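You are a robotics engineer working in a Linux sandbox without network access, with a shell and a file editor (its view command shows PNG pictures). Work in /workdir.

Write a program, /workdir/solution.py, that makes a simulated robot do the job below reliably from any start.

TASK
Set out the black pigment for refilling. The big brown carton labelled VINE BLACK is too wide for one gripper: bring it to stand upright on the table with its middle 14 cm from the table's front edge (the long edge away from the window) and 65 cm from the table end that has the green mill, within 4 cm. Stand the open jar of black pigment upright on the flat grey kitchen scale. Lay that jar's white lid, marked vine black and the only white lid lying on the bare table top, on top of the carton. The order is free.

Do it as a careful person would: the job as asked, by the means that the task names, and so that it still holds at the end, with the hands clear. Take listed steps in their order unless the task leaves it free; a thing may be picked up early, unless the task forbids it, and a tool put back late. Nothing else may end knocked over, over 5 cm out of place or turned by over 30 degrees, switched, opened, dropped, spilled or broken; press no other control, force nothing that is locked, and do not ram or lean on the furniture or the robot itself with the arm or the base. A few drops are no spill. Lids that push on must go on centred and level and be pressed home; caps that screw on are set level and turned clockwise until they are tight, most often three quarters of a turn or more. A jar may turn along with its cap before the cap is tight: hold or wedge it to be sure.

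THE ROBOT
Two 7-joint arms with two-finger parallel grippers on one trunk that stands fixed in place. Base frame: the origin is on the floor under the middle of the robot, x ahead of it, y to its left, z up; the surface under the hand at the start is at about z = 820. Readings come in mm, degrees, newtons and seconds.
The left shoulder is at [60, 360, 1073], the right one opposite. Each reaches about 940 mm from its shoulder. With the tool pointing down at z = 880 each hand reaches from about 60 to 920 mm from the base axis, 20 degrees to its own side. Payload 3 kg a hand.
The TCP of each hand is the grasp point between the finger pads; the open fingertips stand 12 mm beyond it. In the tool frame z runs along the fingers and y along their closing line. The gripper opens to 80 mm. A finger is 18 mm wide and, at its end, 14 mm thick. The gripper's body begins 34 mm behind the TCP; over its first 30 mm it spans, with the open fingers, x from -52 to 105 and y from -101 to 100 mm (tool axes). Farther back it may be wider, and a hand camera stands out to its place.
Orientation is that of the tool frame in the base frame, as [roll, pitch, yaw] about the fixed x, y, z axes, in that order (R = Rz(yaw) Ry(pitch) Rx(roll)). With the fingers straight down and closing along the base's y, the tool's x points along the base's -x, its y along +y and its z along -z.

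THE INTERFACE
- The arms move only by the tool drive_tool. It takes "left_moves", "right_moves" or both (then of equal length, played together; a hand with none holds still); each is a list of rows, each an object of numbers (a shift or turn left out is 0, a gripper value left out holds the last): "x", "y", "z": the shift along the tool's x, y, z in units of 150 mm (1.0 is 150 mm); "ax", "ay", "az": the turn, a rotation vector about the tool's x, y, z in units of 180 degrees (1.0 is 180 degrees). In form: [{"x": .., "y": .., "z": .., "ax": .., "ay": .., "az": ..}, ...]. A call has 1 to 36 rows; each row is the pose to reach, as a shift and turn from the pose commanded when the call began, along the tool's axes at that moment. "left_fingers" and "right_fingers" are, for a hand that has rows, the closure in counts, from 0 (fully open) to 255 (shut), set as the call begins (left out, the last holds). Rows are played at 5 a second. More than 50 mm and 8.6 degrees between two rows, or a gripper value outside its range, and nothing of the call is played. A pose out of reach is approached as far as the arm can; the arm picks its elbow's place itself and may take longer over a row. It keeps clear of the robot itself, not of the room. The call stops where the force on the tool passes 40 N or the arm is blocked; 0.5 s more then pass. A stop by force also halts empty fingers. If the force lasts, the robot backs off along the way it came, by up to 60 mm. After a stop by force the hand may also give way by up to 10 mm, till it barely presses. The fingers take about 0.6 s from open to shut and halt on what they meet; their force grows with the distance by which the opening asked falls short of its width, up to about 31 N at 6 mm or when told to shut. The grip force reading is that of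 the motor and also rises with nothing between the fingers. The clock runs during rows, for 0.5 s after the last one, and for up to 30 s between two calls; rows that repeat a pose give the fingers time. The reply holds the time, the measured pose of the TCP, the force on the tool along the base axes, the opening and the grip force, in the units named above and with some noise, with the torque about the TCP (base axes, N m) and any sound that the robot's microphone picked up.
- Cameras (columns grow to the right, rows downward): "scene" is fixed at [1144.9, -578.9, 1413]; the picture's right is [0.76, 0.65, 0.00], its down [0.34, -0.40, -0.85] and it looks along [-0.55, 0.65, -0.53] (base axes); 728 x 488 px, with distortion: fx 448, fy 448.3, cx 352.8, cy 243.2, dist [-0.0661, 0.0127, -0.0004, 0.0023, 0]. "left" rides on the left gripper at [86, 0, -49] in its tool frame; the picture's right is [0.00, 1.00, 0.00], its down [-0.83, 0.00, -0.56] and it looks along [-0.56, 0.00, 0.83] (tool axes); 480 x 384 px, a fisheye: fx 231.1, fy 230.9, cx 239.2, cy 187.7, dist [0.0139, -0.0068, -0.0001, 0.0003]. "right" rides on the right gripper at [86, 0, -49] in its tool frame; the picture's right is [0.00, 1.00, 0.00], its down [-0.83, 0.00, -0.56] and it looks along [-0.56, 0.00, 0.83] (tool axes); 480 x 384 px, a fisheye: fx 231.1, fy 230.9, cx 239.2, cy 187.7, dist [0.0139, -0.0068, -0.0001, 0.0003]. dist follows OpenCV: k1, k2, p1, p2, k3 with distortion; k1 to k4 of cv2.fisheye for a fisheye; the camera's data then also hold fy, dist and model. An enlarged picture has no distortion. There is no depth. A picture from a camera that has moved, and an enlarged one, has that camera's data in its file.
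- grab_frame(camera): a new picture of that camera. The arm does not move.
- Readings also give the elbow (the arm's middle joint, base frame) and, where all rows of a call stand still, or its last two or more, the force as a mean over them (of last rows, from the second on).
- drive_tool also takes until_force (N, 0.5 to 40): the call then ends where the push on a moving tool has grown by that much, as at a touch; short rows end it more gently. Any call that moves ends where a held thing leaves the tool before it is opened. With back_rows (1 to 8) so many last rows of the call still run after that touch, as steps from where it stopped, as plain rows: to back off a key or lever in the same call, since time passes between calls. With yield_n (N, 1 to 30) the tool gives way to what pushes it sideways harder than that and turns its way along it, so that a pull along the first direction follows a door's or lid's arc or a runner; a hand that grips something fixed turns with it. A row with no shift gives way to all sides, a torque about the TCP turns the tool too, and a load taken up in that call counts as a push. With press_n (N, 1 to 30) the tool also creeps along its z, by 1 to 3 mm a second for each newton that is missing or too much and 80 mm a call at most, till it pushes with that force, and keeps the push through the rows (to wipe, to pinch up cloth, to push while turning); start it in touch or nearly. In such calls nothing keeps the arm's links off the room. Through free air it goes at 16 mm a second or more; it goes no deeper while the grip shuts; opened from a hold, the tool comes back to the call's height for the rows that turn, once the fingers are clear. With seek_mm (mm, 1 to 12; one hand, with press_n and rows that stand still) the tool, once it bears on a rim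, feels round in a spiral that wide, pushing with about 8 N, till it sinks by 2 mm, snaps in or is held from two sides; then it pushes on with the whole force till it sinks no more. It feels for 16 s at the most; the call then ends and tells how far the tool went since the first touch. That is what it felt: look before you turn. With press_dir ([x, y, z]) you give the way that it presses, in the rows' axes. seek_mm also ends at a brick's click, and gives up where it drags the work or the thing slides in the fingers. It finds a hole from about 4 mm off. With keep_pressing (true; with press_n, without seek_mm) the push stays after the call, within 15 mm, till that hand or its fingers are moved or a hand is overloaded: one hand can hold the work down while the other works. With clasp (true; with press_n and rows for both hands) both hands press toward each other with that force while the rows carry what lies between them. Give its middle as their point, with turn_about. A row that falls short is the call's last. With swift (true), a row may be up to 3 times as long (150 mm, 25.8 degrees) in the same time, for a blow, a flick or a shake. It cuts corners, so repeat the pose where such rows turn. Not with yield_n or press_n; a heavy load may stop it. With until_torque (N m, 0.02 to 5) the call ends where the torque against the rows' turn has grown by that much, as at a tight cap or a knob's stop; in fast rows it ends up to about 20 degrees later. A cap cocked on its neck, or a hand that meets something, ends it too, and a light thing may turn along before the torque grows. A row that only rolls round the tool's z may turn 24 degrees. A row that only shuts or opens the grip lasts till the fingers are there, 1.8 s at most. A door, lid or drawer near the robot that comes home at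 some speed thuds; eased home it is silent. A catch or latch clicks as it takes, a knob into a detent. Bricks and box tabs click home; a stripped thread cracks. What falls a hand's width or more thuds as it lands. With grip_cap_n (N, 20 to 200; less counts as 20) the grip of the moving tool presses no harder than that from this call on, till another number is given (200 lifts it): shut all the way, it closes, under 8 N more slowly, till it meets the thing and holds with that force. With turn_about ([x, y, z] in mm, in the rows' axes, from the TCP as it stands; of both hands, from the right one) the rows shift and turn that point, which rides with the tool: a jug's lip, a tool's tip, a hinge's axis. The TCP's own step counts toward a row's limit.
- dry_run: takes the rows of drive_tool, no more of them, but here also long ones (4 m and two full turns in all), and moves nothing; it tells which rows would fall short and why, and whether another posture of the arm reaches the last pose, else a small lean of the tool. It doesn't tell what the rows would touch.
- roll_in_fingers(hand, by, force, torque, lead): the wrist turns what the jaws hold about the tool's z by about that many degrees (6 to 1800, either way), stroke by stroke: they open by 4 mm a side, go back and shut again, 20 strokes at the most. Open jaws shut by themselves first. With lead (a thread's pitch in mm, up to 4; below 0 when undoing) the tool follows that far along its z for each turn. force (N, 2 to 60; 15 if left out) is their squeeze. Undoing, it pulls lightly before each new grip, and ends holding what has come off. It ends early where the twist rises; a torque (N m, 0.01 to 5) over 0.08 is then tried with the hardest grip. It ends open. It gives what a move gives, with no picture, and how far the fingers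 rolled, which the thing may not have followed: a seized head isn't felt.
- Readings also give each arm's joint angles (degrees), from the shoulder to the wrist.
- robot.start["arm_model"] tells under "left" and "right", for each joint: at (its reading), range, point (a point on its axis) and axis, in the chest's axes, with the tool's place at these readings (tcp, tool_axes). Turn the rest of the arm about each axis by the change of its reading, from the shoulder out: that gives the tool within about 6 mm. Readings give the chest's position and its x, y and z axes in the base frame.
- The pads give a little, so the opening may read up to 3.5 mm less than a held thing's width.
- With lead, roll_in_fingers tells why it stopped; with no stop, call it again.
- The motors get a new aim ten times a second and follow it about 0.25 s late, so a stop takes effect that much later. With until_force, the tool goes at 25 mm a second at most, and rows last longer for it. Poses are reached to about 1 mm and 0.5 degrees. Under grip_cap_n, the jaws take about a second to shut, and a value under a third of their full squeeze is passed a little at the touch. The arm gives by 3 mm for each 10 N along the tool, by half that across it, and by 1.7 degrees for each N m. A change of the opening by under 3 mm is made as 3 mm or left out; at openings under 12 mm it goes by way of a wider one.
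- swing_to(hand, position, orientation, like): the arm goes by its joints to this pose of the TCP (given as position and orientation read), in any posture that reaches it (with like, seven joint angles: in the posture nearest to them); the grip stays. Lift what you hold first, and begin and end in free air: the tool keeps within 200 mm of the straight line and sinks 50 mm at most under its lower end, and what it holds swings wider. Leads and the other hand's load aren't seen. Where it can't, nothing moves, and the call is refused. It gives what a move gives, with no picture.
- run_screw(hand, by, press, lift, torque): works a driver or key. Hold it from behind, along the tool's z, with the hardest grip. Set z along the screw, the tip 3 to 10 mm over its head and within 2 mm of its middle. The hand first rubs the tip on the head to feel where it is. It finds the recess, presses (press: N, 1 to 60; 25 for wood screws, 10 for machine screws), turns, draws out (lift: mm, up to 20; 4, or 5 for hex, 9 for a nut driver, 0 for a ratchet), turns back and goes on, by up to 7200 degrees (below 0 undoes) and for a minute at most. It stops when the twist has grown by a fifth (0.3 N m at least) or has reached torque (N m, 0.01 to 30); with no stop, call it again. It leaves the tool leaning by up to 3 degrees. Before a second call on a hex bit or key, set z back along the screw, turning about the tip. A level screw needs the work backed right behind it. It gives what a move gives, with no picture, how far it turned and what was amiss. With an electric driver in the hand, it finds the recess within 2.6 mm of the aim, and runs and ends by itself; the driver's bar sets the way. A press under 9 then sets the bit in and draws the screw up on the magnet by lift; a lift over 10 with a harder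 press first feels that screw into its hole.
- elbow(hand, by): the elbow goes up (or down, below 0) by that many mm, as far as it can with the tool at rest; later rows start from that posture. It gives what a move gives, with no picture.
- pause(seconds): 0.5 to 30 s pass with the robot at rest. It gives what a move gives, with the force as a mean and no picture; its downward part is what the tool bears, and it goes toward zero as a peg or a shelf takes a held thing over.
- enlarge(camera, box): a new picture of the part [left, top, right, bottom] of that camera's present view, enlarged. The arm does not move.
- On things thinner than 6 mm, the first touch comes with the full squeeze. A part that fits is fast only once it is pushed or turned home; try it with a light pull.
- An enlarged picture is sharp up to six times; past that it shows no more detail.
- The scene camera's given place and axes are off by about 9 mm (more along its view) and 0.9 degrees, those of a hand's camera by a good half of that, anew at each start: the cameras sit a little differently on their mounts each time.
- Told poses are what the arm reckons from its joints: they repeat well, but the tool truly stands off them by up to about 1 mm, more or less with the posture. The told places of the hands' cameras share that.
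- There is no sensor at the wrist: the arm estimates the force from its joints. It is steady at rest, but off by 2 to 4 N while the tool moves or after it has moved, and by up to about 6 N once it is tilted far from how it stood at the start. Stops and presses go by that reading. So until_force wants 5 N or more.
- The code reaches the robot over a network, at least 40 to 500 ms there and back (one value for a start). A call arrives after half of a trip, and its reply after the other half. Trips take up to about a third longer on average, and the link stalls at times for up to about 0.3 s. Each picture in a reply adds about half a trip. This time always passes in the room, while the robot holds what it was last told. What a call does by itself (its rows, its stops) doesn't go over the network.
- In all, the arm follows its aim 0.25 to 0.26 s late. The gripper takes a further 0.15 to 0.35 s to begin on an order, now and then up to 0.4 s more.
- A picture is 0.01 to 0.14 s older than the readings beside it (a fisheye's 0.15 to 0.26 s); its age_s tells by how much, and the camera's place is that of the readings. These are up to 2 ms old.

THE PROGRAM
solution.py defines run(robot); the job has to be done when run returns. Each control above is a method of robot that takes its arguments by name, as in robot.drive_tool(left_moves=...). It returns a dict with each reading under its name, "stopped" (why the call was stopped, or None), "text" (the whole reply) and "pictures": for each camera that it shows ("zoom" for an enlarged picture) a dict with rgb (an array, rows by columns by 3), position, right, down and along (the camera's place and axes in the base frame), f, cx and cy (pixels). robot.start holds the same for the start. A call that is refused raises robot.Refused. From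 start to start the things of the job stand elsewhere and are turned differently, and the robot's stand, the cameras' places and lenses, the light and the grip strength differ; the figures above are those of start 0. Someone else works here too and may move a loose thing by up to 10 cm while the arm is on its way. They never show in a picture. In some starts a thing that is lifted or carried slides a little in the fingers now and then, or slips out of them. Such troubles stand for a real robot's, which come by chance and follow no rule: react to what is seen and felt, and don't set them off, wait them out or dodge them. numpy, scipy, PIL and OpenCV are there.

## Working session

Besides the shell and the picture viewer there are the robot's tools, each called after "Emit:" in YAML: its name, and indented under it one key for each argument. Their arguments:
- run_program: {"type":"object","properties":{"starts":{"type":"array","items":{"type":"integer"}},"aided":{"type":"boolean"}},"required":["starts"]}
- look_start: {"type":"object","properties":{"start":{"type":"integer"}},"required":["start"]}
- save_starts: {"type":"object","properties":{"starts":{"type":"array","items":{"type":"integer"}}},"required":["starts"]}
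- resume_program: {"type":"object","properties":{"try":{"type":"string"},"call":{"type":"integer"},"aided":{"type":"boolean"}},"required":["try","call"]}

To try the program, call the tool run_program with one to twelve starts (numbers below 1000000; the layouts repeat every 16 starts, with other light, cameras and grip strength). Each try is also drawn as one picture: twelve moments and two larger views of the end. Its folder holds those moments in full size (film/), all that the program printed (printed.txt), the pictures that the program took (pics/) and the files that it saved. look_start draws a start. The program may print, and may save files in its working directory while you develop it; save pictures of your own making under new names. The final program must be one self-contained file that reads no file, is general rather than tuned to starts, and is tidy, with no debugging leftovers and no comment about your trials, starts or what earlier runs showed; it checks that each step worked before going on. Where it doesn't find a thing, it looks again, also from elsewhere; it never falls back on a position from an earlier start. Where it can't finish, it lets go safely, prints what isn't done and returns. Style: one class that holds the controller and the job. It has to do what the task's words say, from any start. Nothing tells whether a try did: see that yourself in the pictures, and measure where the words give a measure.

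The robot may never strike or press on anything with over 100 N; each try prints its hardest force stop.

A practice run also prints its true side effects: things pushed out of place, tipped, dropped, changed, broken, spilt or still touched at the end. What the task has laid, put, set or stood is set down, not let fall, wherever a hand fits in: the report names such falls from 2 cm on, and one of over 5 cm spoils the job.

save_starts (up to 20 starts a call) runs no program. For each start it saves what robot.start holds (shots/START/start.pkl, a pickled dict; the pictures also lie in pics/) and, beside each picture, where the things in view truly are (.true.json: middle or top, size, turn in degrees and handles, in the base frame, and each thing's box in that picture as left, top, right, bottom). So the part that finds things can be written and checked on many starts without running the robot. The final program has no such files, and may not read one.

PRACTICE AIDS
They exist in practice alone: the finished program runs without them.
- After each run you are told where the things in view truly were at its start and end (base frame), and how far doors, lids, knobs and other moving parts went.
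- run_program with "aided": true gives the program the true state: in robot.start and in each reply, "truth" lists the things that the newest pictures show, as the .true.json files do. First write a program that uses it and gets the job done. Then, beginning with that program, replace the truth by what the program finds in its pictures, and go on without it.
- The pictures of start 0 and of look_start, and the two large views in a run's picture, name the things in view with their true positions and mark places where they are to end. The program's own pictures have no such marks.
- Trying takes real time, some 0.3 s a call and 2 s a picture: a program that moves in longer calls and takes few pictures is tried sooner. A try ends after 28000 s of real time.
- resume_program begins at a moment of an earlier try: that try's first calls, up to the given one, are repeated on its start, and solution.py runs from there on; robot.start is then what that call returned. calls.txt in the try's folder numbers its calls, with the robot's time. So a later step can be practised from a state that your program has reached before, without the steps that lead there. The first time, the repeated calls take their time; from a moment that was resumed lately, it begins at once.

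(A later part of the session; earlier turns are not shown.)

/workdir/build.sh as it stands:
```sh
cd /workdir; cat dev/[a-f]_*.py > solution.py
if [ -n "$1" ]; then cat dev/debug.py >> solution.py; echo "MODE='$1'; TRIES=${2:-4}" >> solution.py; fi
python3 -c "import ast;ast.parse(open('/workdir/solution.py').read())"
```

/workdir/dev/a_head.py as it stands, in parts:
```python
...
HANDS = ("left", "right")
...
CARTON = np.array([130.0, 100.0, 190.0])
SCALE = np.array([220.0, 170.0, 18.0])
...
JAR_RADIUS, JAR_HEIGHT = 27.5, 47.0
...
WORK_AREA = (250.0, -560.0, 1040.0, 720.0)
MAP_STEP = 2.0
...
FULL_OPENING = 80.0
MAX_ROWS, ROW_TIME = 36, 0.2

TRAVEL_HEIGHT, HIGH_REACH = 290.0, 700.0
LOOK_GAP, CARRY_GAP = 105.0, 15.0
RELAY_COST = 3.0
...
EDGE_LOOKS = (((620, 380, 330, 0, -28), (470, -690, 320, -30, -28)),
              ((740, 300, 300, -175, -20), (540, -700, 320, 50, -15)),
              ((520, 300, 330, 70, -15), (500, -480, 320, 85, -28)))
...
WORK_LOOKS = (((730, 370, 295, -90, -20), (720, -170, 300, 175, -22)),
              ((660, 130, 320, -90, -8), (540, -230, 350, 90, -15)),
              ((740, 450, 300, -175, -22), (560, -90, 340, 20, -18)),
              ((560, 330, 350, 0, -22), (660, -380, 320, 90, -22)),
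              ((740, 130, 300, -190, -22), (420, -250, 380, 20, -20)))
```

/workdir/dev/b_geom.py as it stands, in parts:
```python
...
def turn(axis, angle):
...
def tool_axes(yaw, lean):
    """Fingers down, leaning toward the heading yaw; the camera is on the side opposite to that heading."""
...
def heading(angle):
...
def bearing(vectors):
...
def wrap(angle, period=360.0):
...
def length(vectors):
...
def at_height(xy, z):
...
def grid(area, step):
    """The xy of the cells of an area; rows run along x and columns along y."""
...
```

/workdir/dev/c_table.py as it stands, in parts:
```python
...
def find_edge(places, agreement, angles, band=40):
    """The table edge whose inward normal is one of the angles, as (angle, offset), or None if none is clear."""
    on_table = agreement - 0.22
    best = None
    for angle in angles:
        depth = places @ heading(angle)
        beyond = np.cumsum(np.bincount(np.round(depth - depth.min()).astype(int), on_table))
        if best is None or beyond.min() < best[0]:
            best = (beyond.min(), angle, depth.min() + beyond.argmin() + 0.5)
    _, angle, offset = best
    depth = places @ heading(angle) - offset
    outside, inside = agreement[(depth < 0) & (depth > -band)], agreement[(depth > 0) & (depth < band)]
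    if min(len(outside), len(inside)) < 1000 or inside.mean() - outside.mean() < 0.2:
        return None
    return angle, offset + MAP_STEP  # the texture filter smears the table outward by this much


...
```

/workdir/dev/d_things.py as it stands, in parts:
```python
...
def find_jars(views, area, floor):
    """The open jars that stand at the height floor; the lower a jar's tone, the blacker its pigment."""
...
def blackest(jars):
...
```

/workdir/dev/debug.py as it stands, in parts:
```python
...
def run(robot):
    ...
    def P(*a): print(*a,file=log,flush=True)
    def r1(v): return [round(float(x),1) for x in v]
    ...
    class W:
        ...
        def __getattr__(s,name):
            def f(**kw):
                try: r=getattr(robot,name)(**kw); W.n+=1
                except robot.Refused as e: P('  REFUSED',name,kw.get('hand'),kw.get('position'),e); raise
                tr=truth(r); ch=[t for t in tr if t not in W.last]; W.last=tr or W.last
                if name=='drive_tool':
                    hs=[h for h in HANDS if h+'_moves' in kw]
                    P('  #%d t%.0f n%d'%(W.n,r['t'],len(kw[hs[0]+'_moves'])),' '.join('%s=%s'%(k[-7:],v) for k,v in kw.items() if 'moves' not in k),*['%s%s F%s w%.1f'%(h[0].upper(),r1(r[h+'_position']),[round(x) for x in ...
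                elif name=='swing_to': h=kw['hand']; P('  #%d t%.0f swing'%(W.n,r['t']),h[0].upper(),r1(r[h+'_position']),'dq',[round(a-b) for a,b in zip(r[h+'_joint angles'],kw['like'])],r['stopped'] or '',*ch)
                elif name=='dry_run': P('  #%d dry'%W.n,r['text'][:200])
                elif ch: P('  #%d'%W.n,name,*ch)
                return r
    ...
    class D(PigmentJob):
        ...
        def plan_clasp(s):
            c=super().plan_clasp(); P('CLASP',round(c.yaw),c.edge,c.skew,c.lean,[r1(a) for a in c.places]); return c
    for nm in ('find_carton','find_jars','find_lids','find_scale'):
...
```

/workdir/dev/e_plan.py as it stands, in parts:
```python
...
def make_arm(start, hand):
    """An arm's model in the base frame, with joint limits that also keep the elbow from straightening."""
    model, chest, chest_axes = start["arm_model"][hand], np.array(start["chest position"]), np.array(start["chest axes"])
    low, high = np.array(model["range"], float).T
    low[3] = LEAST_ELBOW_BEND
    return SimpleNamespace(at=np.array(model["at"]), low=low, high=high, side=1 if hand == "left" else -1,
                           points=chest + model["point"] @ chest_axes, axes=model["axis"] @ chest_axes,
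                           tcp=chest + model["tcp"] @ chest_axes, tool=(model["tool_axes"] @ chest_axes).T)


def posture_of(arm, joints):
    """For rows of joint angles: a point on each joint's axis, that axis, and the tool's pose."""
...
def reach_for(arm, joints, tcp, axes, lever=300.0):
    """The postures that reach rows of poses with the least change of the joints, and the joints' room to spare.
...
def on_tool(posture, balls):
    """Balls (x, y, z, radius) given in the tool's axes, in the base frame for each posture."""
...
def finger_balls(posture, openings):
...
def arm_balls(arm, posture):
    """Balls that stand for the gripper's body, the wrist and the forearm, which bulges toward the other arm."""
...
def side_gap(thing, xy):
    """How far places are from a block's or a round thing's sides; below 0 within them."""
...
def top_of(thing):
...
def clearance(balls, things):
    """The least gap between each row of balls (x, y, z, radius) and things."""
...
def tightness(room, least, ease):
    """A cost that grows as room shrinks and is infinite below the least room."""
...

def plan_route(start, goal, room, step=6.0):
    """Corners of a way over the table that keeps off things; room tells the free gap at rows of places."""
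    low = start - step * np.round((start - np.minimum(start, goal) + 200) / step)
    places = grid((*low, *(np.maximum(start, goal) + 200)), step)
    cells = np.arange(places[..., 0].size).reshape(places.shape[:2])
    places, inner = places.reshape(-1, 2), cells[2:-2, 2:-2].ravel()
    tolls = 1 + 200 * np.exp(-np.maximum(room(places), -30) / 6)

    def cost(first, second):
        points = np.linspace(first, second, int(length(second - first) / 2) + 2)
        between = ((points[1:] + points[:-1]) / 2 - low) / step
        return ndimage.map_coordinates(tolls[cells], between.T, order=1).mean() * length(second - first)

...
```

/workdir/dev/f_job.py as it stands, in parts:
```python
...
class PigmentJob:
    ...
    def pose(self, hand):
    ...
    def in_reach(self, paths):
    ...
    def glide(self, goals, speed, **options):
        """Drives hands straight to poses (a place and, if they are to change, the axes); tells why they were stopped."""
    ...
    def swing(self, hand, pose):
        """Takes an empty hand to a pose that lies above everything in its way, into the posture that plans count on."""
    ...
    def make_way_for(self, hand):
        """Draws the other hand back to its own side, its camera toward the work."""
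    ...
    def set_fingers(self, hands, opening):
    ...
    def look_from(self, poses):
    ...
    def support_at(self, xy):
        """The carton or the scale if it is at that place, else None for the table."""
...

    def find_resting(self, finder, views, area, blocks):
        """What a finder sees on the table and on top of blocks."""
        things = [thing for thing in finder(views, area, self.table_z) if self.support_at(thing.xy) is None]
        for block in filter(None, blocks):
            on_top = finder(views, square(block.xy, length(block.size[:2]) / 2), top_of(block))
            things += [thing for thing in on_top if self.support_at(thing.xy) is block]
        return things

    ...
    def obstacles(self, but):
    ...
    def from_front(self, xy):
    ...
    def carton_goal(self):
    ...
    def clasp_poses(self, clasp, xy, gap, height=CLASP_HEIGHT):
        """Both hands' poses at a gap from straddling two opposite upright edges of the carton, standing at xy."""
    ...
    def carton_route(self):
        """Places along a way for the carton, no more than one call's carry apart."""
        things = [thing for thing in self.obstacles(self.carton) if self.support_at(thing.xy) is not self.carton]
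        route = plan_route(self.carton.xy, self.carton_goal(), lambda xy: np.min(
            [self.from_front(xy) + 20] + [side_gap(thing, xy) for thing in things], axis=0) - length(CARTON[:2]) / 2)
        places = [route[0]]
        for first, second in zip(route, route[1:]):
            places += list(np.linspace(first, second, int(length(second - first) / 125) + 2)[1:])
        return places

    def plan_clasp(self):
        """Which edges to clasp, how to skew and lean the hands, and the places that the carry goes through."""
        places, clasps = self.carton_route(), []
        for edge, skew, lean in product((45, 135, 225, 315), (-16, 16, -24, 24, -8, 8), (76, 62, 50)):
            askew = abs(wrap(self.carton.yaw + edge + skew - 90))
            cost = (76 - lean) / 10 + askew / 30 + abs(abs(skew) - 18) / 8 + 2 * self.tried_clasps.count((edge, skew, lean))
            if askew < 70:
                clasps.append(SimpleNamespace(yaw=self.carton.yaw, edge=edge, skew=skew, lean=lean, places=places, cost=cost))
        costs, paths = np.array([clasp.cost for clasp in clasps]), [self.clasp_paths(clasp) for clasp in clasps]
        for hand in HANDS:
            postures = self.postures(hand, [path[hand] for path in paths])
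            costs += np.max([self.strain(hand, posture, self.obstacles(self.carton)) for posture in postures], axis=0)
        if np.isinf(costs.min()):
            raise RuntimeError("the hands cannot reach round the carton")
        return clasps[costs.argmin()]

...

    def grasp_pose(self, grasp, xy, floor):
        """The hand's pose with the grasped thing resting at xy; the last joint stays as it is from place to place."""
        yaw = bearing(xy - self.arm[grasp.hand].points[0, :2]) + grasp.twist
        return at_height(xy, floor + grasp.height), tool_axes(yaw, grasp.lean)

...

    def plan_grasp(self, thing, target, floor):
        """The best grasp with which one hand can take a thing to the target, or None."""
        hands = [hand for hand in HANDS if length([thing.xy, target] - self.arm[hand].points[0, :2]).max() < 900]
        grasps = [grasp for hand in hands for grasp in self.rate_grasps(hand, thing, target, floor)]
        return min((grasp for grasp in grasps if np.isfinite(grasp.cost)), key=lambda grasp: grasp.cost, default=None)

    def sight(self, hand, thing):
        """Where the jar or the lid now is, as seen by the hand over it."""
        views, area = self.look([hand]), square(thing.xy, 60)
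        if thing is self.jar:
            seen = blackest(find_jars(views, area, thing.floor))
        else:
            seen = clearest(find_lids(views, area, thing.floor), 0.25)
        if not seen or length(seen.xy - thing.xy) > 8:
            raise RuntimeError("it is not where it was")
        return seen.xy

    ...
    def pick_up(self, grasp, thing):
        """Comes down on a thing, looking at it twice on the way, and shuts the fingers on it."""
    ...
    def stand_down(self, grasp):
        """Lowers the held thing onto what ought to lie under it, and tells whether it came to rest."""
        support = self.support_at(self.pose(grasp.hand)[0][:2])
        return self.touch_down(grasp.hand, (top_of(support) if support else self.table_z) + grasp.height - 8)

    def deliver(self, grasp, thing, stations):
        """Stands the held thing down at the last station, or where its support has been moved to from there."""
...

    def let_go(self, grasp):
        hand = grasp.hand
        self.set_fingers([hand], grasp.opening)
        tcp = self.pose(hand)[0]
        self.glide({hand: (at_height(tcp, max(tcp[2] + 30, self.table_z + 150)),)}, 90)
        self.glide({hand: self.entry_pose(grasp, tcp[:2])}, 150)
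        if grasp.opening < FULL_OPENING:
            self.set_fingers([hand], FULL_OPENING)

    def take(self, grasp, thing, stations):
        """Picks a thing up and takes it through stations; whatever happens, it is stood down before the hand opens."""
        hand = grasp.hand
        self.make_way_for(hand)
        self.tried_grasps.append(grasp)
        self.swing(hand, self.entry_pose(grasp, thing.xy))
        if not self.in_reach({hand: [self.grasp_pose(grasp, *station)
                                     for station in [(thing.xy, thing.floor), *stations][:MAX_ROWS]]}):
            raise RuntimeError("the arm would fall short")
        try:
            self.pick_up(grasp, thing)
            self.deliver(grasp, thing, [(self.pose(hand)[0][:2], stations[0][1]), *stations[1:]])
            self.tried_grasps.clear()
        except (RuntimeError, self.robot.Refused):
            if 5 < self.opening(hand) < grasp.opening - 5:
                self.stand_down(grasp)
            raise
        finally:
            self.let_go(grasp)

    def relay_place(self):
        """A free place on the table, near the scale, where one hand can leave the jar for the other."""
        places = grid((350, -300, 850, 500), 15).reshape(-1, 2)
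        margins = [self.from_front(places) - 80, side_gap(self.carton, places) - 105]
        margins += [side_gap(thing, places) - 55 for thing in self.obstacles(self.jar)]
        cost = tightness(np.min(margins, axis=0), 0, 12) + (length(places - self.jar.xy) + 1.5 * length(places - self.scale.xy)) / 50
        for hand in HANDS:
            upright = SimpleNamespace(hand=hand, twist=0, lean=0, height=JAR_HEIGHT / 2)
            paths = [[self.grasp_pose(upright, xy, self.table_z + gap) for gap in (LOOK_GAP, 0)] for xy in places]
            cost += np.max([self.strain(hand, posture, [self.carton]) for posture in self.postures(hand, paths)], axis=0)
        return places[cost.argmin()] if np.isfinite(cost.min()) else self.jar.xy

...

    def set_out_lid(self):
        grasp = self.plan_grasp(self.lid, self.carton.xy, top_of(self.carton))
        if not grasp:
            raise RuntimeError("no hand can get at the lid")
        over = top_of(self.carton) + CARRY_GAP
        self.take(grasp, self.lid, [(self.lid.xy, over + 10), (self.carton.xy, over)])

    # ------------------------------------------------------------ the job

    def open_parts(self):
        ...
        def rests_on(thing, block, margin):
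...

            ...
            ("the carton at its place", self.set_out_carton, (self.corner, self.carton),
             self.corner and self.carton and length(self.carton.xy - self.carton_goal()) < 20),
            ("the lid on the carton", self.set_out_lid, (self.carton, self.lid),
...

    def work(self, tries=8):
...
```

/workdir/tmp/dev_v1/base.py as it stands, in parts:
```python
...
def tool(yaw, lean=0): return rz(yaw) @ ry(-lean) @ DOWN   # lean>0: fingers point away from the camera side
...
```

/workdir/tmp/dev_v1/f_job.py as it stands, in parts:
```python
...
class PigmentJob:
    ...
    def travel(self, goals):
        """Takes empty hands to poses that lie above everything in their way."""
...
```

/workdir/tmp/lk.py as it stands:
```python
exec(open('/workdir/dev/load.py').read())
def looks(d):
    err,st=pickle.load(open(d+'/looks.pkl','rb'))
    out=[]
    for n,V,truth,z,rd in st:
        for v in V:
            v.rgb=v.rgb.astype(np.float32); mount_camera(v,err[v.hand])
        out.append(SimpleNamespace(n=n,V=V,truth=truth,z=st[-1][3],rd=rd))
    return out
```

View /workdir/tmp/m.png

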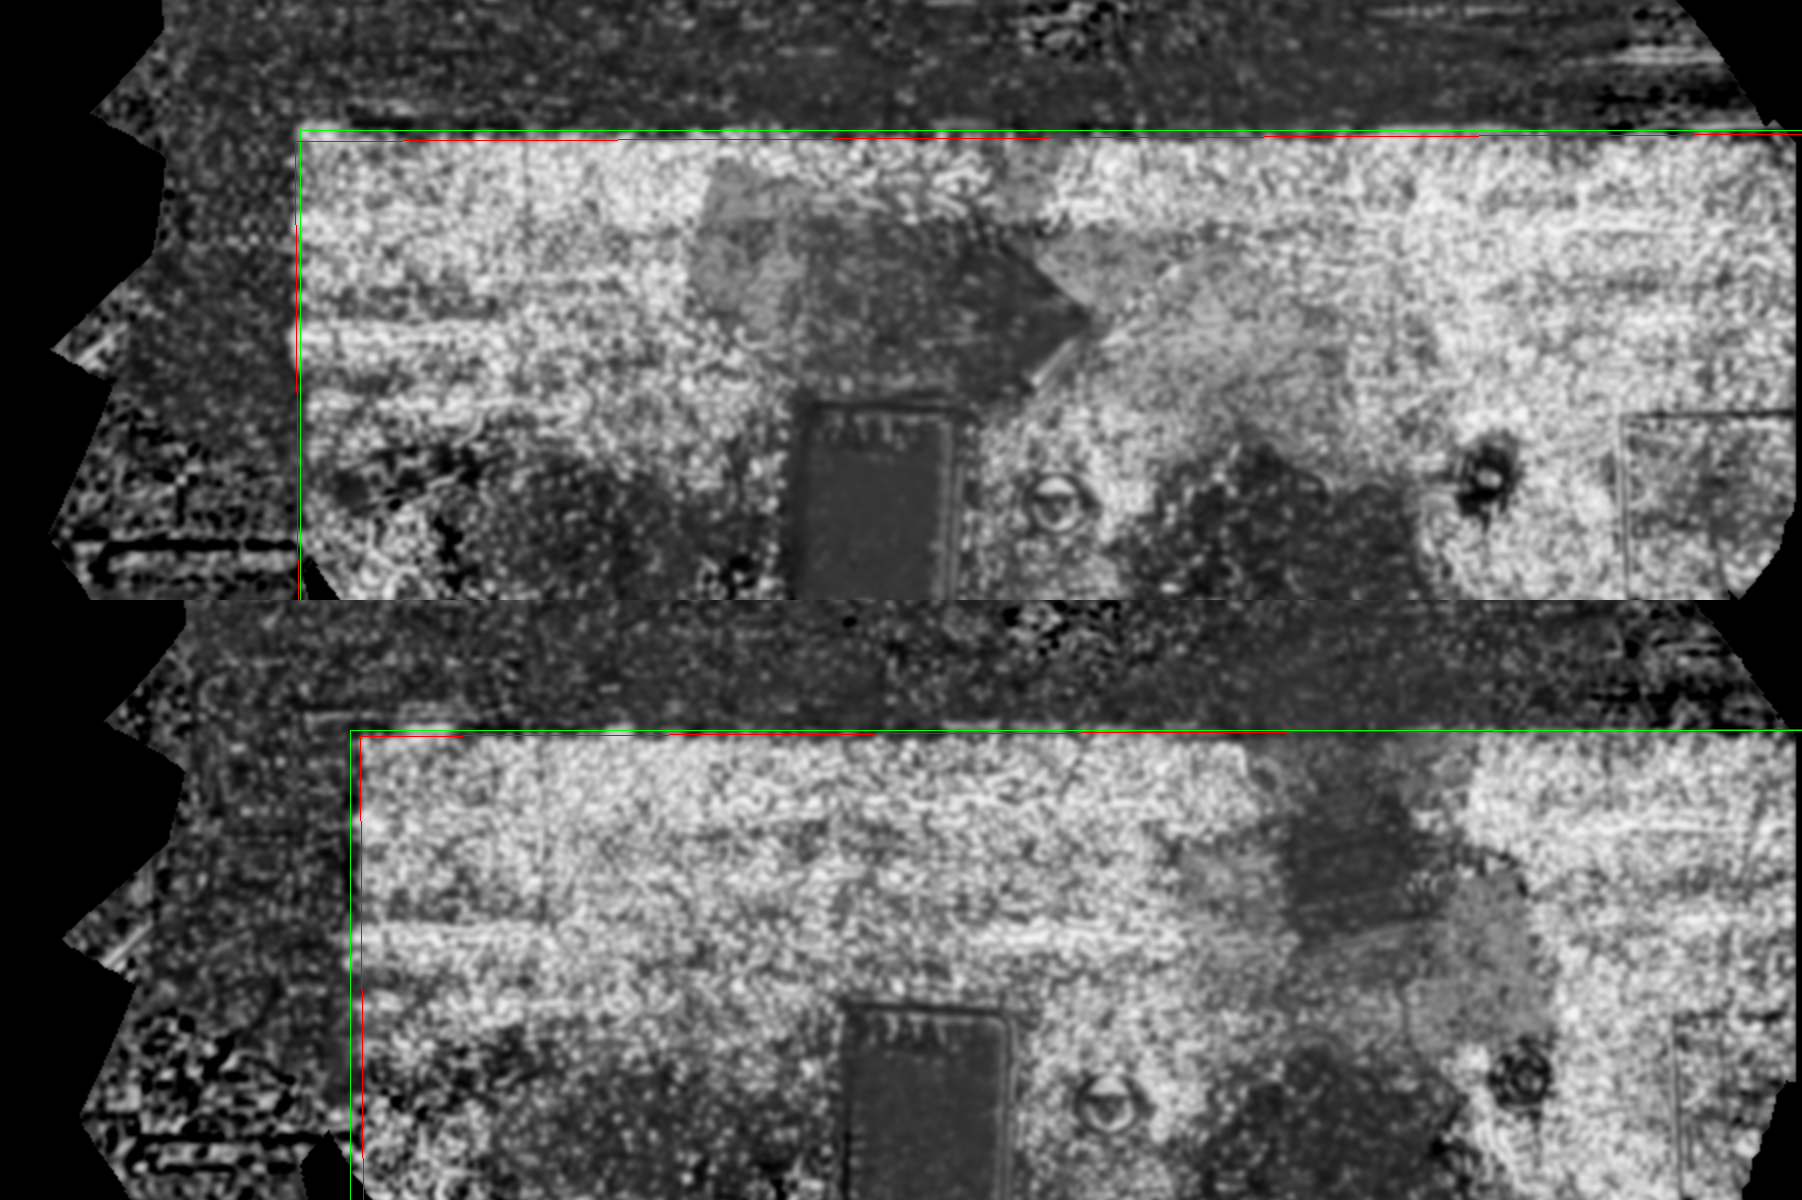

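```bash
cd /workdir; cp -r dev tmp/dev_v2; python3 - <<'EOF'
p='dev/c_table.py'; s=open(p).read()
s=s.replace("    return angle, offset + MAP_STEP  # the texture filter smears the table outward by this much\n","    return angle, offset\n")
open(p,'w').write(s)
p='dev/a_head.py'; s=open(p).read()
s=s.replace("TRAVEL_HEIGHT, HIGH_REACH = 290.0, 700.0","TRAVEL_HEIGHT, HIGH_REACH, FULL_REACH = 290.0, 700.0, 920.0")
open(p,'w').write(s)

p='dev/e_plan.py'; s=open(p).read()
s=s.replace('''    return SimpleNamespace(at=np.array(model["at"]), low=low, high=high, side=1 if hand == "left" else -1,
                           points=chest + model["point"] @ chest_axes, axes=model["axis"] @ chest_axes,
''','''    points = chest + model["point"] @ chest_axes
    return SimpleNamespace(at=np.array(model["at"]), low=low, high=high, side=1 if hand == "left" else -1,
                           points=points, axes=model["axis"] @ chest_axes, shoulder=points[0, :2],
''')
s=s.replace('''def plan_route(start, goal, room, step=6.0):
''','''def places_along(corners, apart):
    """The corners of a way with enough places put in between that none are farther apart than given."""
    legs = [np.linspace(first, second, int(length(second - first) / apart) + 2)[1:]
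            for first, second in zip(corners, corners[1:])]
    return np.vstack([corners[0], *legs])


def plan_route(start, goal, room, step=6.0):
''')
s=s.replace("        points = np.linspace(first, second, int(length(second - first) / 2) + 2)\n","        points = places_along([first, second], 2)\n")
open(p,'w').write(s)

p='dev/f_job.py'; s=open(p).read()
s=s.replace('''        places = [route[0]]
        for first, second in zip(route, route[1:]):
            places += list(np.linspace(first, second, int(length(second - first) / 125) + 2)[1:])
        return places
''','''        return places_along(route, 125)
''')
a=s.index("    def grasp_pose"); b=s.index("    def sight(")
s=s[:a]+'''    def grasp_pose(self, grasp, xy, level):
        """The hand's pose with the grasped thing's foot at a station; the last joint stays as it is between them."""
        yaw = bearing(xy - self.arm[grasp.hand].shoulder) + grasp.twist
        return at_height(xy, level + grasp.height), tool_axes(yaw, grasp.lean)

    def way_in(self, hand, xy, floor):
        """Stations in a line from the height of travel, where the arm reaches less far, down to over a place."""
        shoulder, high = self.arm[hand].shoulder, self.table_z + TRAVEL_HEIGHT - 15
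        nearer = shoulder + (xy - shoulder) * min(1.0, HIGH_REACH / length(xy - shoulder))
        return list(zip(np.linspace(nearer, xy, 4), np.linspace(high, min(floor + LOOK_GAP, high), 4)))

    def rate_grasps(self, hand, thing, stations):
        """The grasps with which a hand might take a thing through stations, each with a cost for how awkward it is."""
        grasps = []
        for twist, lean, opening in product(range(0, 360, 10), range(-40, 17, 8), (FULL_OPENING, 68.0)):
            tips = 12 * np.cos(np.radians(lean)) + 9 * abs(np.sin(np.radians(lean)))
            cost = abs(lean) / 10 + max(lean, -8 * (lean + 24), 0) / 20 + (FULL_OPENING - opening) / 10
            cost += sum(4 * np.exp(-(wrap(twist - tried.twist) / 25) ** 2 - ((lean - tried.lean) / 12) ** 2)
                        for tried in self.tried_grasps if tried.hand == hand)
            grasps.append(SimpleNamespace(hand=hand, twist=twist, lean=lean, opening=opening, cost=cost,
                                          height=max(thing.height - 21, tips + 1.5), stations=stations))
        strain, squeeze = np.zeros((2, len(grasps)))
        passed = [*self.way_in(hand, *stations[0]), *stations, *self.way_in(hand, *stations[-1])[::-1]]
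        postures = self.postures(hand, [[self.grasp_pose(grasp, *station) for station in passed] for grasp in grasps])
        for (xy, level), posture in zip(passed, postures):
            things = [other for other in self.obstacles(thing)
                      if other is self.carton or (side_gap(other, xy) < 150 and top_of(other) > level - 20)]
            beside = [other for other in things if top_of(other) > level + 3]
            fingers = finger_balls(posture, [grasp.opening for grasp in grasps])
            strain = np.maximum(strain, self.strain(hand, posture, things))
            squeeze = np.maximum(squeeze, tightness(clearance(fingers, beside), -2, 4))
        for grasp, cost in zip(grasps, strain + squeeze):
            grasp.cost += cost
        return grasps

    def plan_grasps(self, thing, stations):
        """For each hand and lean, the best grasp that takes a thing through stations (xy, level); best first."""
        hands = [hand for hand in HANDS if all(length(xy - self.arm[hand].shoulder) < FULL_REACH for xy, _ in stations)]
        best = {}
        for grasp in sorted((grasp for hand in hands for grasp in self.rate_grasps(hand, thing, stations)
                             if np.isfinite(grasp.cost)), key=lambda grasp: grasp.cost):
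            best.setdefault((grasp.hand, grasp.lean), grasp)
        return list(best.values())

    def room_for_jar(self, grasp):
        """A function that tells for rows of places how much room the arm has there with the jar held low."""
        arm, radii = self.arm[grasp.hand], np.arange(300.0, FULL_REACH, 5.0)
        outward, = self.postures(grasp.hand, [[self.grasp_pose(grasp, arm.shoulder + [radius, 0], self.table_z + CARRY_GAP)]
                                              for radius in radii])
        reach = radii[outward.spare > 1].max(initial=0)
        load = on_tool(outward, [(0, 0, 0, JAR_RADIUS), (0, 33, 0, 14), (0, -33, 0, 14)])
        shapes = ((load, [thing for thing in self.obstacles(self.jar) if thing is not self.scale]),
                  (arm_balls(arm, outward), [self.carton]))

        def room(places):
            away = places - arm.shoulder
            rows = np.searchsorted(radii[:-1], length(away))
            swings = turn("z", -bearing(away)[:, None])[:, :2, :2]
            gaps = [self.from_front(places) - 60, 3 * (reach - length(away))]
            for balls, things in shapes:
                moved = balls[rows]
                moved[..., :2] = places[:, None] + (moved[..., :2] - outward.tcp[rows, None, :2]) @ swings
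                gaps.append(clearance(moved, things))
            return np.min(gaps, axis=0)

        return room

    def route_jar(self, grasp):
        """Gives a grasp a low way for the open jar that goes round the other things instead of over them."""
        def level(xy):
            return self.table_z + CARRY_GAP + SCALE[2] * (side_gap(self.scale, xy) < 60)

        start, end = grasp.stations
        room = self.room_for_jar(grasp)
        route = plan_route(start[0], end[0], room)
        grasp.stations = [start, (start[0], level(start[0]))]
        for leg in zip(route, route[1:]):
            places = places_along(leg, 5)
            for before, after in zip(places, places[1:]):
                if level(before) != level(after):
                    grasp.stations += [(before, level(before)), (before, level(after))]
            grasp.stations.append((leg[1], level(leg[1])))
        grasp.stations.append(end)
        places = places_along(route, 5)
        leaving = np.maximum(30 - length(places - start[0]), 0)
        grasp.cost += tightness((room(places) + leaving).min(), 3, 7)

    def plan_jar_carry(self, start, end):
        """The easiest grasp, with its way, that takes the jar from one station to another; its cost may be infinite."""
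        best = SimpleNamespace(cost=np.inf)
        for grasp in self.plan_grasps(self.jar, [start, end]):
            if grasp.cost < best.cost - 0.5:
                self.route_jar(grasp)
                best = min(best, grasp, key=lambda grasp: grasp.cost)
        return best

    def relay_places(self, count=6):
        """Free places on the table, the likeliest first, where one hand might leave the jar for the other."""
        places = grid(WORK_AREA, 10).reshape(-1, 2)
        margins = [self.from_front(places) - 80, side_gap(self.carton, places) - 80, length(places - self.jar.xy) - 20,
                   *(side_gap(thing, places) - 40 for thing in self.obstacles(self.jar)),
                   *(FULL_REACH - 70 - length(places - arm.shoulder) for arm in self.arm.values())]
        cost = tightness(np.min(margins, axis=0), 0, 15)
        cost += (length(places - self.jar.xy) + 2 * length(places - self.scale.pan)) / 50
        for _ in range(count):
            if np.isfinite(cost.min()):
                xy = places[cost.argmin()]
                cost[length(places - xy) < 45] = np.inf
                yield xy

'''+s[b:]

a=s.index("    def let_go"); b=s.index("    # ------------------------------------------------------------ the job\n")
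s=s[:a]+'''    def let_go(self, grasp):
        """Opens the hand and takes it up to the height of travel."""
        hand = grasp.hand
        self.set_fingers([hand], grasp.opening)
        tcp = self.pose(hand)[0]
        high, *_, (xy, level) = self.way_in(hand, tcp[:2], self.floor_at(tcp[:2]))
        self.glide({hand: self.grasp_pose(grasp, xy, max(level, tcp[2] - grasp.height))}, 90)
        self.glide({hand: self.grasp_pose(grasp, *high)}, 150)
        if grasp.opening < FULL_OPENING:
            self.set_fingers([hand], FULL_OPENING)

    def take(self, grasp, thing):
        """Takes a thing through a grasp's stations; whatever happens, it is stood down before the hand opens."""
        hand, (start, lifted, *onward, _) = grasp.hand, grasp.stations
        self.make_way_for(hand)
        self.tried_grasps.append(grasp)
        self.swing(hand, self.grasp_pose(grasp, *self.way_in(hand, *start)[0]))
        if not self.in_reach({hand: [self.grasp_pose(grasp, *station) for station in grasp.stations[:MAX_ROWS]]}):
            raise RuntimeError("the arm would fall short")
        try:
            self.pick_up(grasp, thing)
            self.deliver(grasp, thing, [(self.pose(hand)[0][:2], lifted[1]), *onward])
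            self.tried_grasps.clear()
        except (RuntimeError, self.robot.Refused):
            if 5 < self.opening(hand) < grasp.opening - 5:
                self.stand_down(grasp)
            raise
        finally:
            self.let_go(grasp)

    def set_out_jar(self):
        """Takes the jar to the scale or, if no hand reaches both with ease, to where the other hand can take it on."""
        start, end = (self.jar.xy, self.jar.floor), (self.scale.pan, top_of(self.scale))
        grasp = self.plan_jar_carry(start, end)
        least = grasp.cost
        for xy in self.relay_places():
            if least < 2.5 * RELAY_COST:
                break
            onward = min(self.plan_jar_carry((xy, self.table_z), end).cost, 100) + RELAY_COST
            if onward < least:
                there = self.plan_jar_carry(start, (xy, self.table_z))
                if there.cost + onward < least:
                    grasp, least = there, there.cost + onward
        if np.isinf(least):
            raise RuntimeError("no hand can get at the jar")
        self.take(grasp, self.jar)

    def set_out_lid(self):
        away, top = self.lid.xy - self.carton.xy, top_of(self.carton)
        beside = self.carton.xy + away * min(1.0, 200 / length(away))
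        grasps = self.plan_grasps(self.lid, [
            (self.lid.xy, self.lid.floor), (self.lid.xy, min(self.lid.floor + 70, top + CARRY_GAP)),
            (beside, top + CARRY_GAP + 10), (self.carton.xy, top + CARRY_GAP), (self.carton.xy, top)])
        if not grasps:
            raise RuntimeError("no hand can get at the lid")
        self.take(grasps[0], self.lid)

'''+s[b:]
s=s.replace('''        support = self.support_at(self.pose(grasp.hand)[0][:2])
        return self.touch_down(grasp.hand, (top_of(support) if support else self.table_z) + grasp.height - 8)
''','''        return self.touch_down(grasp.hand, self.floor_at(self.pose(grasp.hand)[0][:2]) + grasp.height - 8)
''')
s=s.replace('''    def find_resting(''','''    def floor_at(self, xy):
        support = self.support_at(xy)
        return top_of(support) if support else self.table_z

    def find_resting(''')
s=s.replace("length(self.carton.xy - self.carton_goal()) < 20","length(self.carton.xy - self.carton_goal()) < 18")
open(p,'w').write(s)

p='dev/debug.py'; s=open(p).read()
a=s.index("        def plan_grasp"); b=s.index("        def plan_clasp")
s=s[:a]+'''        def take(s,g,th):
            P('GRASP',g.hand,'tw',g.twist,'lean',g.lean,'open',g.opening,'cost %.1f'%g.cost,[[int(x[0][0]),int(x[0][1])] for x in g.stations[1:-1]]); super().take(g,th)
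'''+s[b:]
s=s.replace("""'STOP '+r['stopped'][:130] if r['stopped'] else '',*ch)""","""'STOP '+r['stopped'].replace('the force on the tool changed by as much as was asked','TOUCH').split(';')[0][:130] if r['stopped'] else '',*ch)
                    if 'short' in r['text'] or 'sound' in r['text'].lower(): P('  TEXT',[x for x in r['text'].split('\\n') if 'short' in x or 'sound' in x.lower()])""")
s=s.replace("[r1(a) for a in c.places]","[[int(x) for x in a] for a in c.places]")
open(p,'w').write(s)
EOF
cat > tmp/mock.py <<'EOF'
exec(open('/workdir/tmp/lk.py').read())
import copy
# layout offsets relative to the table front
CL=pickle.load(open('/workdir/tmp/cluster_rel.pkl','rb'))
def rnd(xy,r,h,z=820.): return SimpleNamespace(xy=np.array(xy[:2],float),floor=z,radius=r,height=h)
class Mock:
    class Refused(Exception): pass
    def __init__(s,n):
        s.start=pickle.load(open('/workdir/shots/%d/start.pkl'%n,'rb'))
        T={}
        for f in sorted(glob.glob('/workdir/shots/%d/pics/*.true.json'%n),key=lambda f:'scene' not in f):
            d=json.load(open(f)); d=d if isinstance(d,list) else next(v for v in d.values() if isinstance(v,list))
            for t in d: T.setdefault(t['name'],t)
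        f=np.array(T['table front']['top'][:2],float)
        s.corner=SimpleNamespace(xy=f-[125,1000],yaw=0.)
        s.carton=SimpleNamespace(xy=np.array(T['stock carton']['centre'][:2],float),yaw=wrap(T['stock carton']['yaw'],180),size=CARTON,floor=820.)
        s.scale=SimpleNamespace(xy=f+[260,-420],yaw=-3.,size=SCALE,floor=820.,pan=f+[278,-421])
        s.jar=rnd(T['pigment jar']['centre'],27.5,47); s.lid=rnd(f+[245,-240],28,10)
        s.others=[rnd(f+c,27.5,47) for c in CL]
        s.arm={h:make_arm(s.start,h) for h in HANDS}
        for a in s.arm.values(): a.low[3]=31
        s.q={h:np.array([s.start[h+'_joint angles']],float) for h in HANDS}; s.w={h:80. for h in HANDS}; s.notes=[]; s.held=None; s.phase=''
    def read(s,stop=None):
        r={'stopped':stop}
        for h in HANDS:
            p=posture_of(s.arm[h],s.q[h]); r[h+'_position']=p.tcp[0]; r[h+'_orientation']=Rotation.from_matrix(p.tool[0]).as_euler('xyz',degrees=True); r[h+'_width']=s.w[h]; r[h+'_force']=[0,0,0]; r[h+'_joint angles']=s.q[h][0]
        return r
    def check(s,h,Q,kind):
        p=posture_of(s.arm[h],Q); B=arm_balls(s.arm[h],p); F=finger_balls(p,[s.w[h]]*len(Q))
        tall=[s.carton]+([s.lid] if s.lid.floor>900 and s.phase!='lid' else [])
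        if kind=='swing':
            c=min(clearance(B,tall).min(),clearance(F,tall).min())
            if c<25: s.notes.append('swing %s %s %.0f'%(s.phase,h[0],c))
        elif s.phase=='carton':
            c=clearance(B,s.others+[s.jar,s.scale]).min()
            if c<4: s.notes.append('clasp-arm %.0f'%c)
        else:
            c=clearance(B,tall).min(); d=clearance(B,s.others+[s.scale]).min(); e=clearance(F,s.others+(tall if s.phase=='jar' else [])).min()
            if c<6 or d<3 or e<0: s.notes.append('%s %s carton %.0f low %.0f fing %.0f'%(s.phase,h[0],c,d,e))
    def track(s,h,rows):
        p=posture_of(s.arm[h],s.q[h]); q=s.q[h]; Q=[q[0]]
        for r in rows:
            tcp=p.tcp[0]+p.tool[0]@np.array([r['x'],r['y'],r['z']])*150; ax=p.tool[0]@Rotation.from_rotvec(np.array([r['ax'],r['ay'],r['az']])*np.pi).as_matrix()
            n=reach_for(s.arm[h],q,tcp[None],ax[None])
            if n.spare[0]<0: return np.array(Q),False
            q=n.joints; Q.append(q[0])
        return np.array(Q),True
    def dry_run(s,**kw):
        return {'text':'every row is in reach' if all(s.track(h,kw[h+'_moves'])[1] for h in HANDS if h+'_moves' in kw) else 'short'}
    def drive_tool(s,**kw):
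        for h in HANDS:
            if h+'_moves' in kw:
                if h+'_fingers' in kw: s.w[h]=max(80*(1-kw[h+'_fingers']/255),53 if s.phase!='carton' else 0); continue
                rows=kw[h+'_moves']; Q,ok=s.track(h,rows[2:-1:3]+rows[-1:]); s.q[h]=Q[-1:]; s.check(h,Q,'drive')
                if not ok: s.notes.append('short '+s.phase)
        return s.read()
    def swing_to(s,hand,position,orientation,like):
        n=reach_for(s.arm[hand],np.array([like]),np.array([position]),turn('xyz',orientation)[None])
        if n.spare[0]<0: s.notes.append('refused'); raise s.Refused('no way')
        s.check(hand,np.linspace(s.q[hand][0],n.joints[0],25),'swing'); s.q[hand]=n.joints
        return s.read()
class J(PigmentJob):
    def look(s,hands=HANDS): return []
    def survey(s):
        for p in EDGE_LOOKS+WORK_LOOKS[:2]: s.look_from(p)
        s.corner=s.robot.corner; return []
    def take_stock(s,v):
        r=s.robot; s.carton,s.scale,s.jar,s.lid,s.other_jars=r.carton,r.scale,r.jar,r.lid,r.others; return True
    def find_again(s,b): return b
    def sight(s,h,t,*a): return t.xy
    def touch_down(s,h,low): s.glide({h:(at_height(s.pose(h)[0],low+8),)},50); return True
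    def set_out_carton(s):
        s.robot.phase='carton'; super().set_out_carton()
    def carry_carton(s,c):
        s.info.append('C(%d,%d,%d)'%(c.edge,c.skew,c.lean)); super().carry_carton(c)
    def take(s,g,th):
        s.robot.phase='jar' if th is s.jar else 'lid'
        s.info.append('%s(%s %d %d c%.1f%s)'%(s.robot.phase[0].upper(),g.hand[0],g.twist,g.lean,g.cost,' '+str(g.stations[-1][0].astype(int)) if g.stations[-1][1]<825 else ''))
        super().take(g,th); th.xy,th.floor=g.stations[-1]
def trial(n,seed=None):
    m=Mock(n); moved=''
    if seed is not None:
        g=np.random.default_rng(seed); name=('carton','jar','lid')[seed%3]; th=getattr(m,name)
        while True:
            xy=th.xy+g.uniform(50,100)*heading(g.uniform(0,360)); r=82 if name=='carton' else 28
            if min(side_gap(o,xy) for o in m.others+[m.carton,m.scale,m.jar,m.lid] if o is not th)>r+10 and xy[0]-m.corner.xy[0]>r-15: break
        th.xy=xy; moved='%s->%s'%(name,xy.astype(int))
    j=J(m); j.info=[]; out=[]
    globals()['print']=lambda *a:out.append(a[0]); t=time.time()
    try: j.work(3)
    finally: del globals()['print']
    print(n,seed,moved,*j.info,'|',*dict.fromkeys(o[-45:] for o in out),'|',*dict.fromkeys(m.notes),'%.0fs'%(time.time()-t),flush=True)
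if __name__=='__main__':
    for a in sys.argv[1:]:
        if a[0]=='s': trial(int(a[1:])%16,int(a[1:]))
        else: trial(int(a))
EOF
python3 - <<'EOF'
exec(open('/workdir/tmp/lk.py').read())
L=looks('/workdir/runs/014_start11'); V=[v for l in L[:5] for v in l.V]
J=find_jars(V,(430,-560,1040,720),820.); b=blackest(J)
pickle.dump([j.xy-[555,300] for j in J if j is not b],open('/workdir/tmp/cluster_rel.pkl','wb')); print(len(J))
EOF
(OMP_NUM_THREADS=1 python3 tmp/mock.py 0 1 2 3 4 5 6 7 > tmp/o1 2>&1 & OMP_NUM_THREADS=1 python3 tmp/mock.py 8 9 10 11 12 13 14 15 > tmp/o2 2>&1; wait); cat tmp/o1 tmp/o2
```

```text
24
Still running in the background as job /tmp/bash_jobs.1000/101926cea3c8 (pid 3317).
```

```bash
cd /workdir; cat tmp/o1 tmp/o2; top -bn1 | head -12
```

```text
0 None  C(45,-16,76) C(45,16,76) C(45,-8,76) L(l 120 -32 c10.6) J(l 110 -32 c10.3 [800   0]) J(r 250 -32 c11.2) | ce: the hands did not meet the carton's edges Not done: the carton at its place | 61s
1 None  C(45,16,76) C(45,24,76) C(45,8,76) L(r 180 -8 c1.3) | ce: the hands did not meet the carton's edges  jar on the scale: no hand can get at the jar the carton at its place; the jar on the scale | 132s
2 None  C(45,-16,76) C(45,16,76) C(45,-24,76) L(r 260 -8 c1.1) | ce: the hands did not meet the carton's edges  jar on the scale: no hand can get at the jar the carton at its place; the jar on the scale | 176s
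3 None  C(135,-16,76) C(135,-24,76) C(135,-8,76) L(r 180 -16 c2.5) | ce: the hands did not meet the carton's edges  jar on the scale: no hand can get at the jar the carton at its place; the jar on the scale | 114s
8 None  C(45,24,76) C(45,24,62) C(45,24,76) L(l 70 -16 c1.8) J(l 240 16 c5.2 [680   0]) J(r 280 -16 c1.8) | ce: the hands did not meet the carton's edges Not done: the carton at its place | jar l carton 18 low -2 fing 27 jar l carton 43 low -1 fing 57 93s
9 None  C(135,-16,76) C(135,-24,76) C(45,24,76) L(r 240 -32 c10.1) | ce: the hands did not meet the carton's edges  jar on the scale: no hand can get at the jar the carton at its place; the jar on the scale | 184s
10 None  C(135,16,76) C(135,24,76) C(135,8,76) L(r 260 -24 c3.0) | ce: the hands did not meet the carton's edges  jar on the scale: no hand can get at the jar the carton at its place; the jar on the scale | 135s
top - 01:49:25 up  2:07,  0 users,  load average: 2.10, 1.85, 1.20
Tasks: 85 total, 3 running, 82 sleep, 0 d-sleep, 0 stopped, 0 zombie
%Cpu(s): 92.9 us,  7.1 sy,  0.0 ni,  0.0 id,  0.0 wa,  0.0 hi,  0.0 si,  0.0 st 
MiB Mem :   3984.7 total,   3225.7 free,    562.7 used,    421.9 buff/cache     
MiB Swap:      0.0 total,      0.0 free,      0.0 used.   3422.1 avail Mem 

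  PID USER      PR  NI    VIRT    RES    SHR S  %CPU  %MEM     TIME+ COMMAND
 3327 agent     20   0  439316 123516  53728 R  98.0   3.0   8:34.03 python3.13
 3328 agent     20   0  555648 239652  53756 R  98.0   5.9   8:12.92 python3.13
    1 root      10 -10   65848  13620  10072 S   0.0   0.3   0:21.22 process_a+
    2 root      20   0       0      0      0 S   0.0   0.0   0:00.00 kthreadd
    3 root      20   0       0      0      0 S   0.0   0.0   0:00.00 pool_work+
```

```bash
cd /workdir; kill -- -$(cat /tmp/bash_jobs.1000/101926cea3c8/pid); python3 - <<'EOF'
p='tmp/mock.py'; s=open(p).read()
s=s.replace("""(c.edge,c.skew,c.lean)); super().carry_carton(c)""","""(c.edge,c.skew,c.lean)); s.glide(s.clasp_poses(c,c.places[0],0),50); super().carry_carton(c)""")
open(p,'w').write(s)
EOF
OMP_NUM_THREADS=1 python3 -m cProfile -s cumtime tmp/mock.py 11 | head -45 | cut -c1-150
```

```text
11 None  C(135,16,76) L(l 110 -16 c1.9) J(l 280 0 c0.9 [680 140]) J(l 20 0 c0.3 [650 190]) J(l 70 0 c0.0 [570 160]) | Not done: the jar on the scale |
         27750673 function calls (27671277 primitive calls) in 166.663 seconds

   Ordered by: cumulative time

   ncalls  tottime  percall  cumtime  percall filename:lineno(function)
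    538/1    0.007    0.000  166.697  166.697 {built-in method builtins.exec}
        1    0.001    0.001  166.697  166.697 mock.py:1(<module>)
        1    0.000    0.000  165.904  165.904 mock.py:80(trial)
        1    0.000    0.000  165.901  165.901 f_job.py:584(work)
        3    0.000    0.000  157.537   52.512 f_job.py:541(set_out_jar)
       39    0.002    0.000  155.745    3.993 f_job.py:431(plan_jar_carry)
99950/39275    0.085    0.000  137.134    0.003 {built-in method builtins.sorted}
       40    0.003    0.000  137.119    3.428 f_job.py:379(plan_grasps)
     5430    0.050    0.000  137.109    0.025 f_job.py:383(<genexpr>)
       73    0.899    0.012  137.059    1.878 f_job.py:355(rate_grasps)
     1332   15.603    0.012   92.263    0.069 e_plan.py:27(reach_for)
      161    0.094    0.001   89.644    0.557 f_job.py:94(postures)
     1893    1.394    0.001   30.659    0.016 e_plan.py:95(clearance)
    33663   30.012    0.001   30.448    0.001 _linalg.py:1689(svd)
    33835   26.156    0.001   29.056    0.001 e_plan.py:14(posture_of)
   257270   24.389    0.000   24.389    0.000 {method 'reduce' of 'numpy.ufunc' objects}
       46    0.007    0.000   23.280    0.506 f_job.py:411(route_jar)
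       47    0.331    0.007   19.576    0.417 e_plan.py:117(plan_route)
       92    3.360    0.037   18.859    0.205 f_job.py:398(room)
   429698    0.881    0.000   17.521    0.000 f_job.py:344(grasp_pose)
      839    4.149    0.005   16.246    0.019 e_plan.py:65(finger_balls)
    31994    3.837    0.000   15.513    0.000 e_plan.py:83(side_gap)
    16159    0.020    0.000   15.014    0.001 {method 'max' of 'numpy.ndarray' objects}
    16159    0.010    0.000   14.994    0.001 _methods.py:41(_amax)
      752    0.077    0.000   14.438    0.019 f_job.py:231(strain)
     1786    1.520    0.001   13.185    0.007 e_plan.py:59(on_tool)
   430240    1.601    0.000   11.708    0.000 b_geom.py:7(tool_axes)
    82378    0.140    0.000   10.506    0.000 b_geom.py:24(length)
   869984    7.675    0.000   10.484    0.000 b_geom.py:3(turn)
    82378    2.229    0.000   10.352    0.000 _linalg.py:2623(norm)
      161    0.044    0.000   10.014    0.062 e_plan.py:46(plain_joints)
   432001    0.175    0.000    8.220    0.000 _stride_tricks_impl.py:367(broadcast_to)
   432101    1.742    0.000    8.047    0.000 _stride_tricks_impl.py:340(_broadcast_to)
   492563    5.937    0.000    5.937    0.000 {built-in method numpy.array}
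    33300    5.482    0.000    5.934    0.000 _linalg.py:382(solve)
   747487    5.715    0.000    5.715    0.000 {built-in method numpy.asarray}
     1786    0.029    0.000    5.589    0.003 fromnumeric.py:2118(shape)
        1    0.000    0.000    5.287    5.287 f_job.py:558(set_out_lid)
   430215    1.247    0.000    4.104    0.000 b_geom.py:28(at_height)
```

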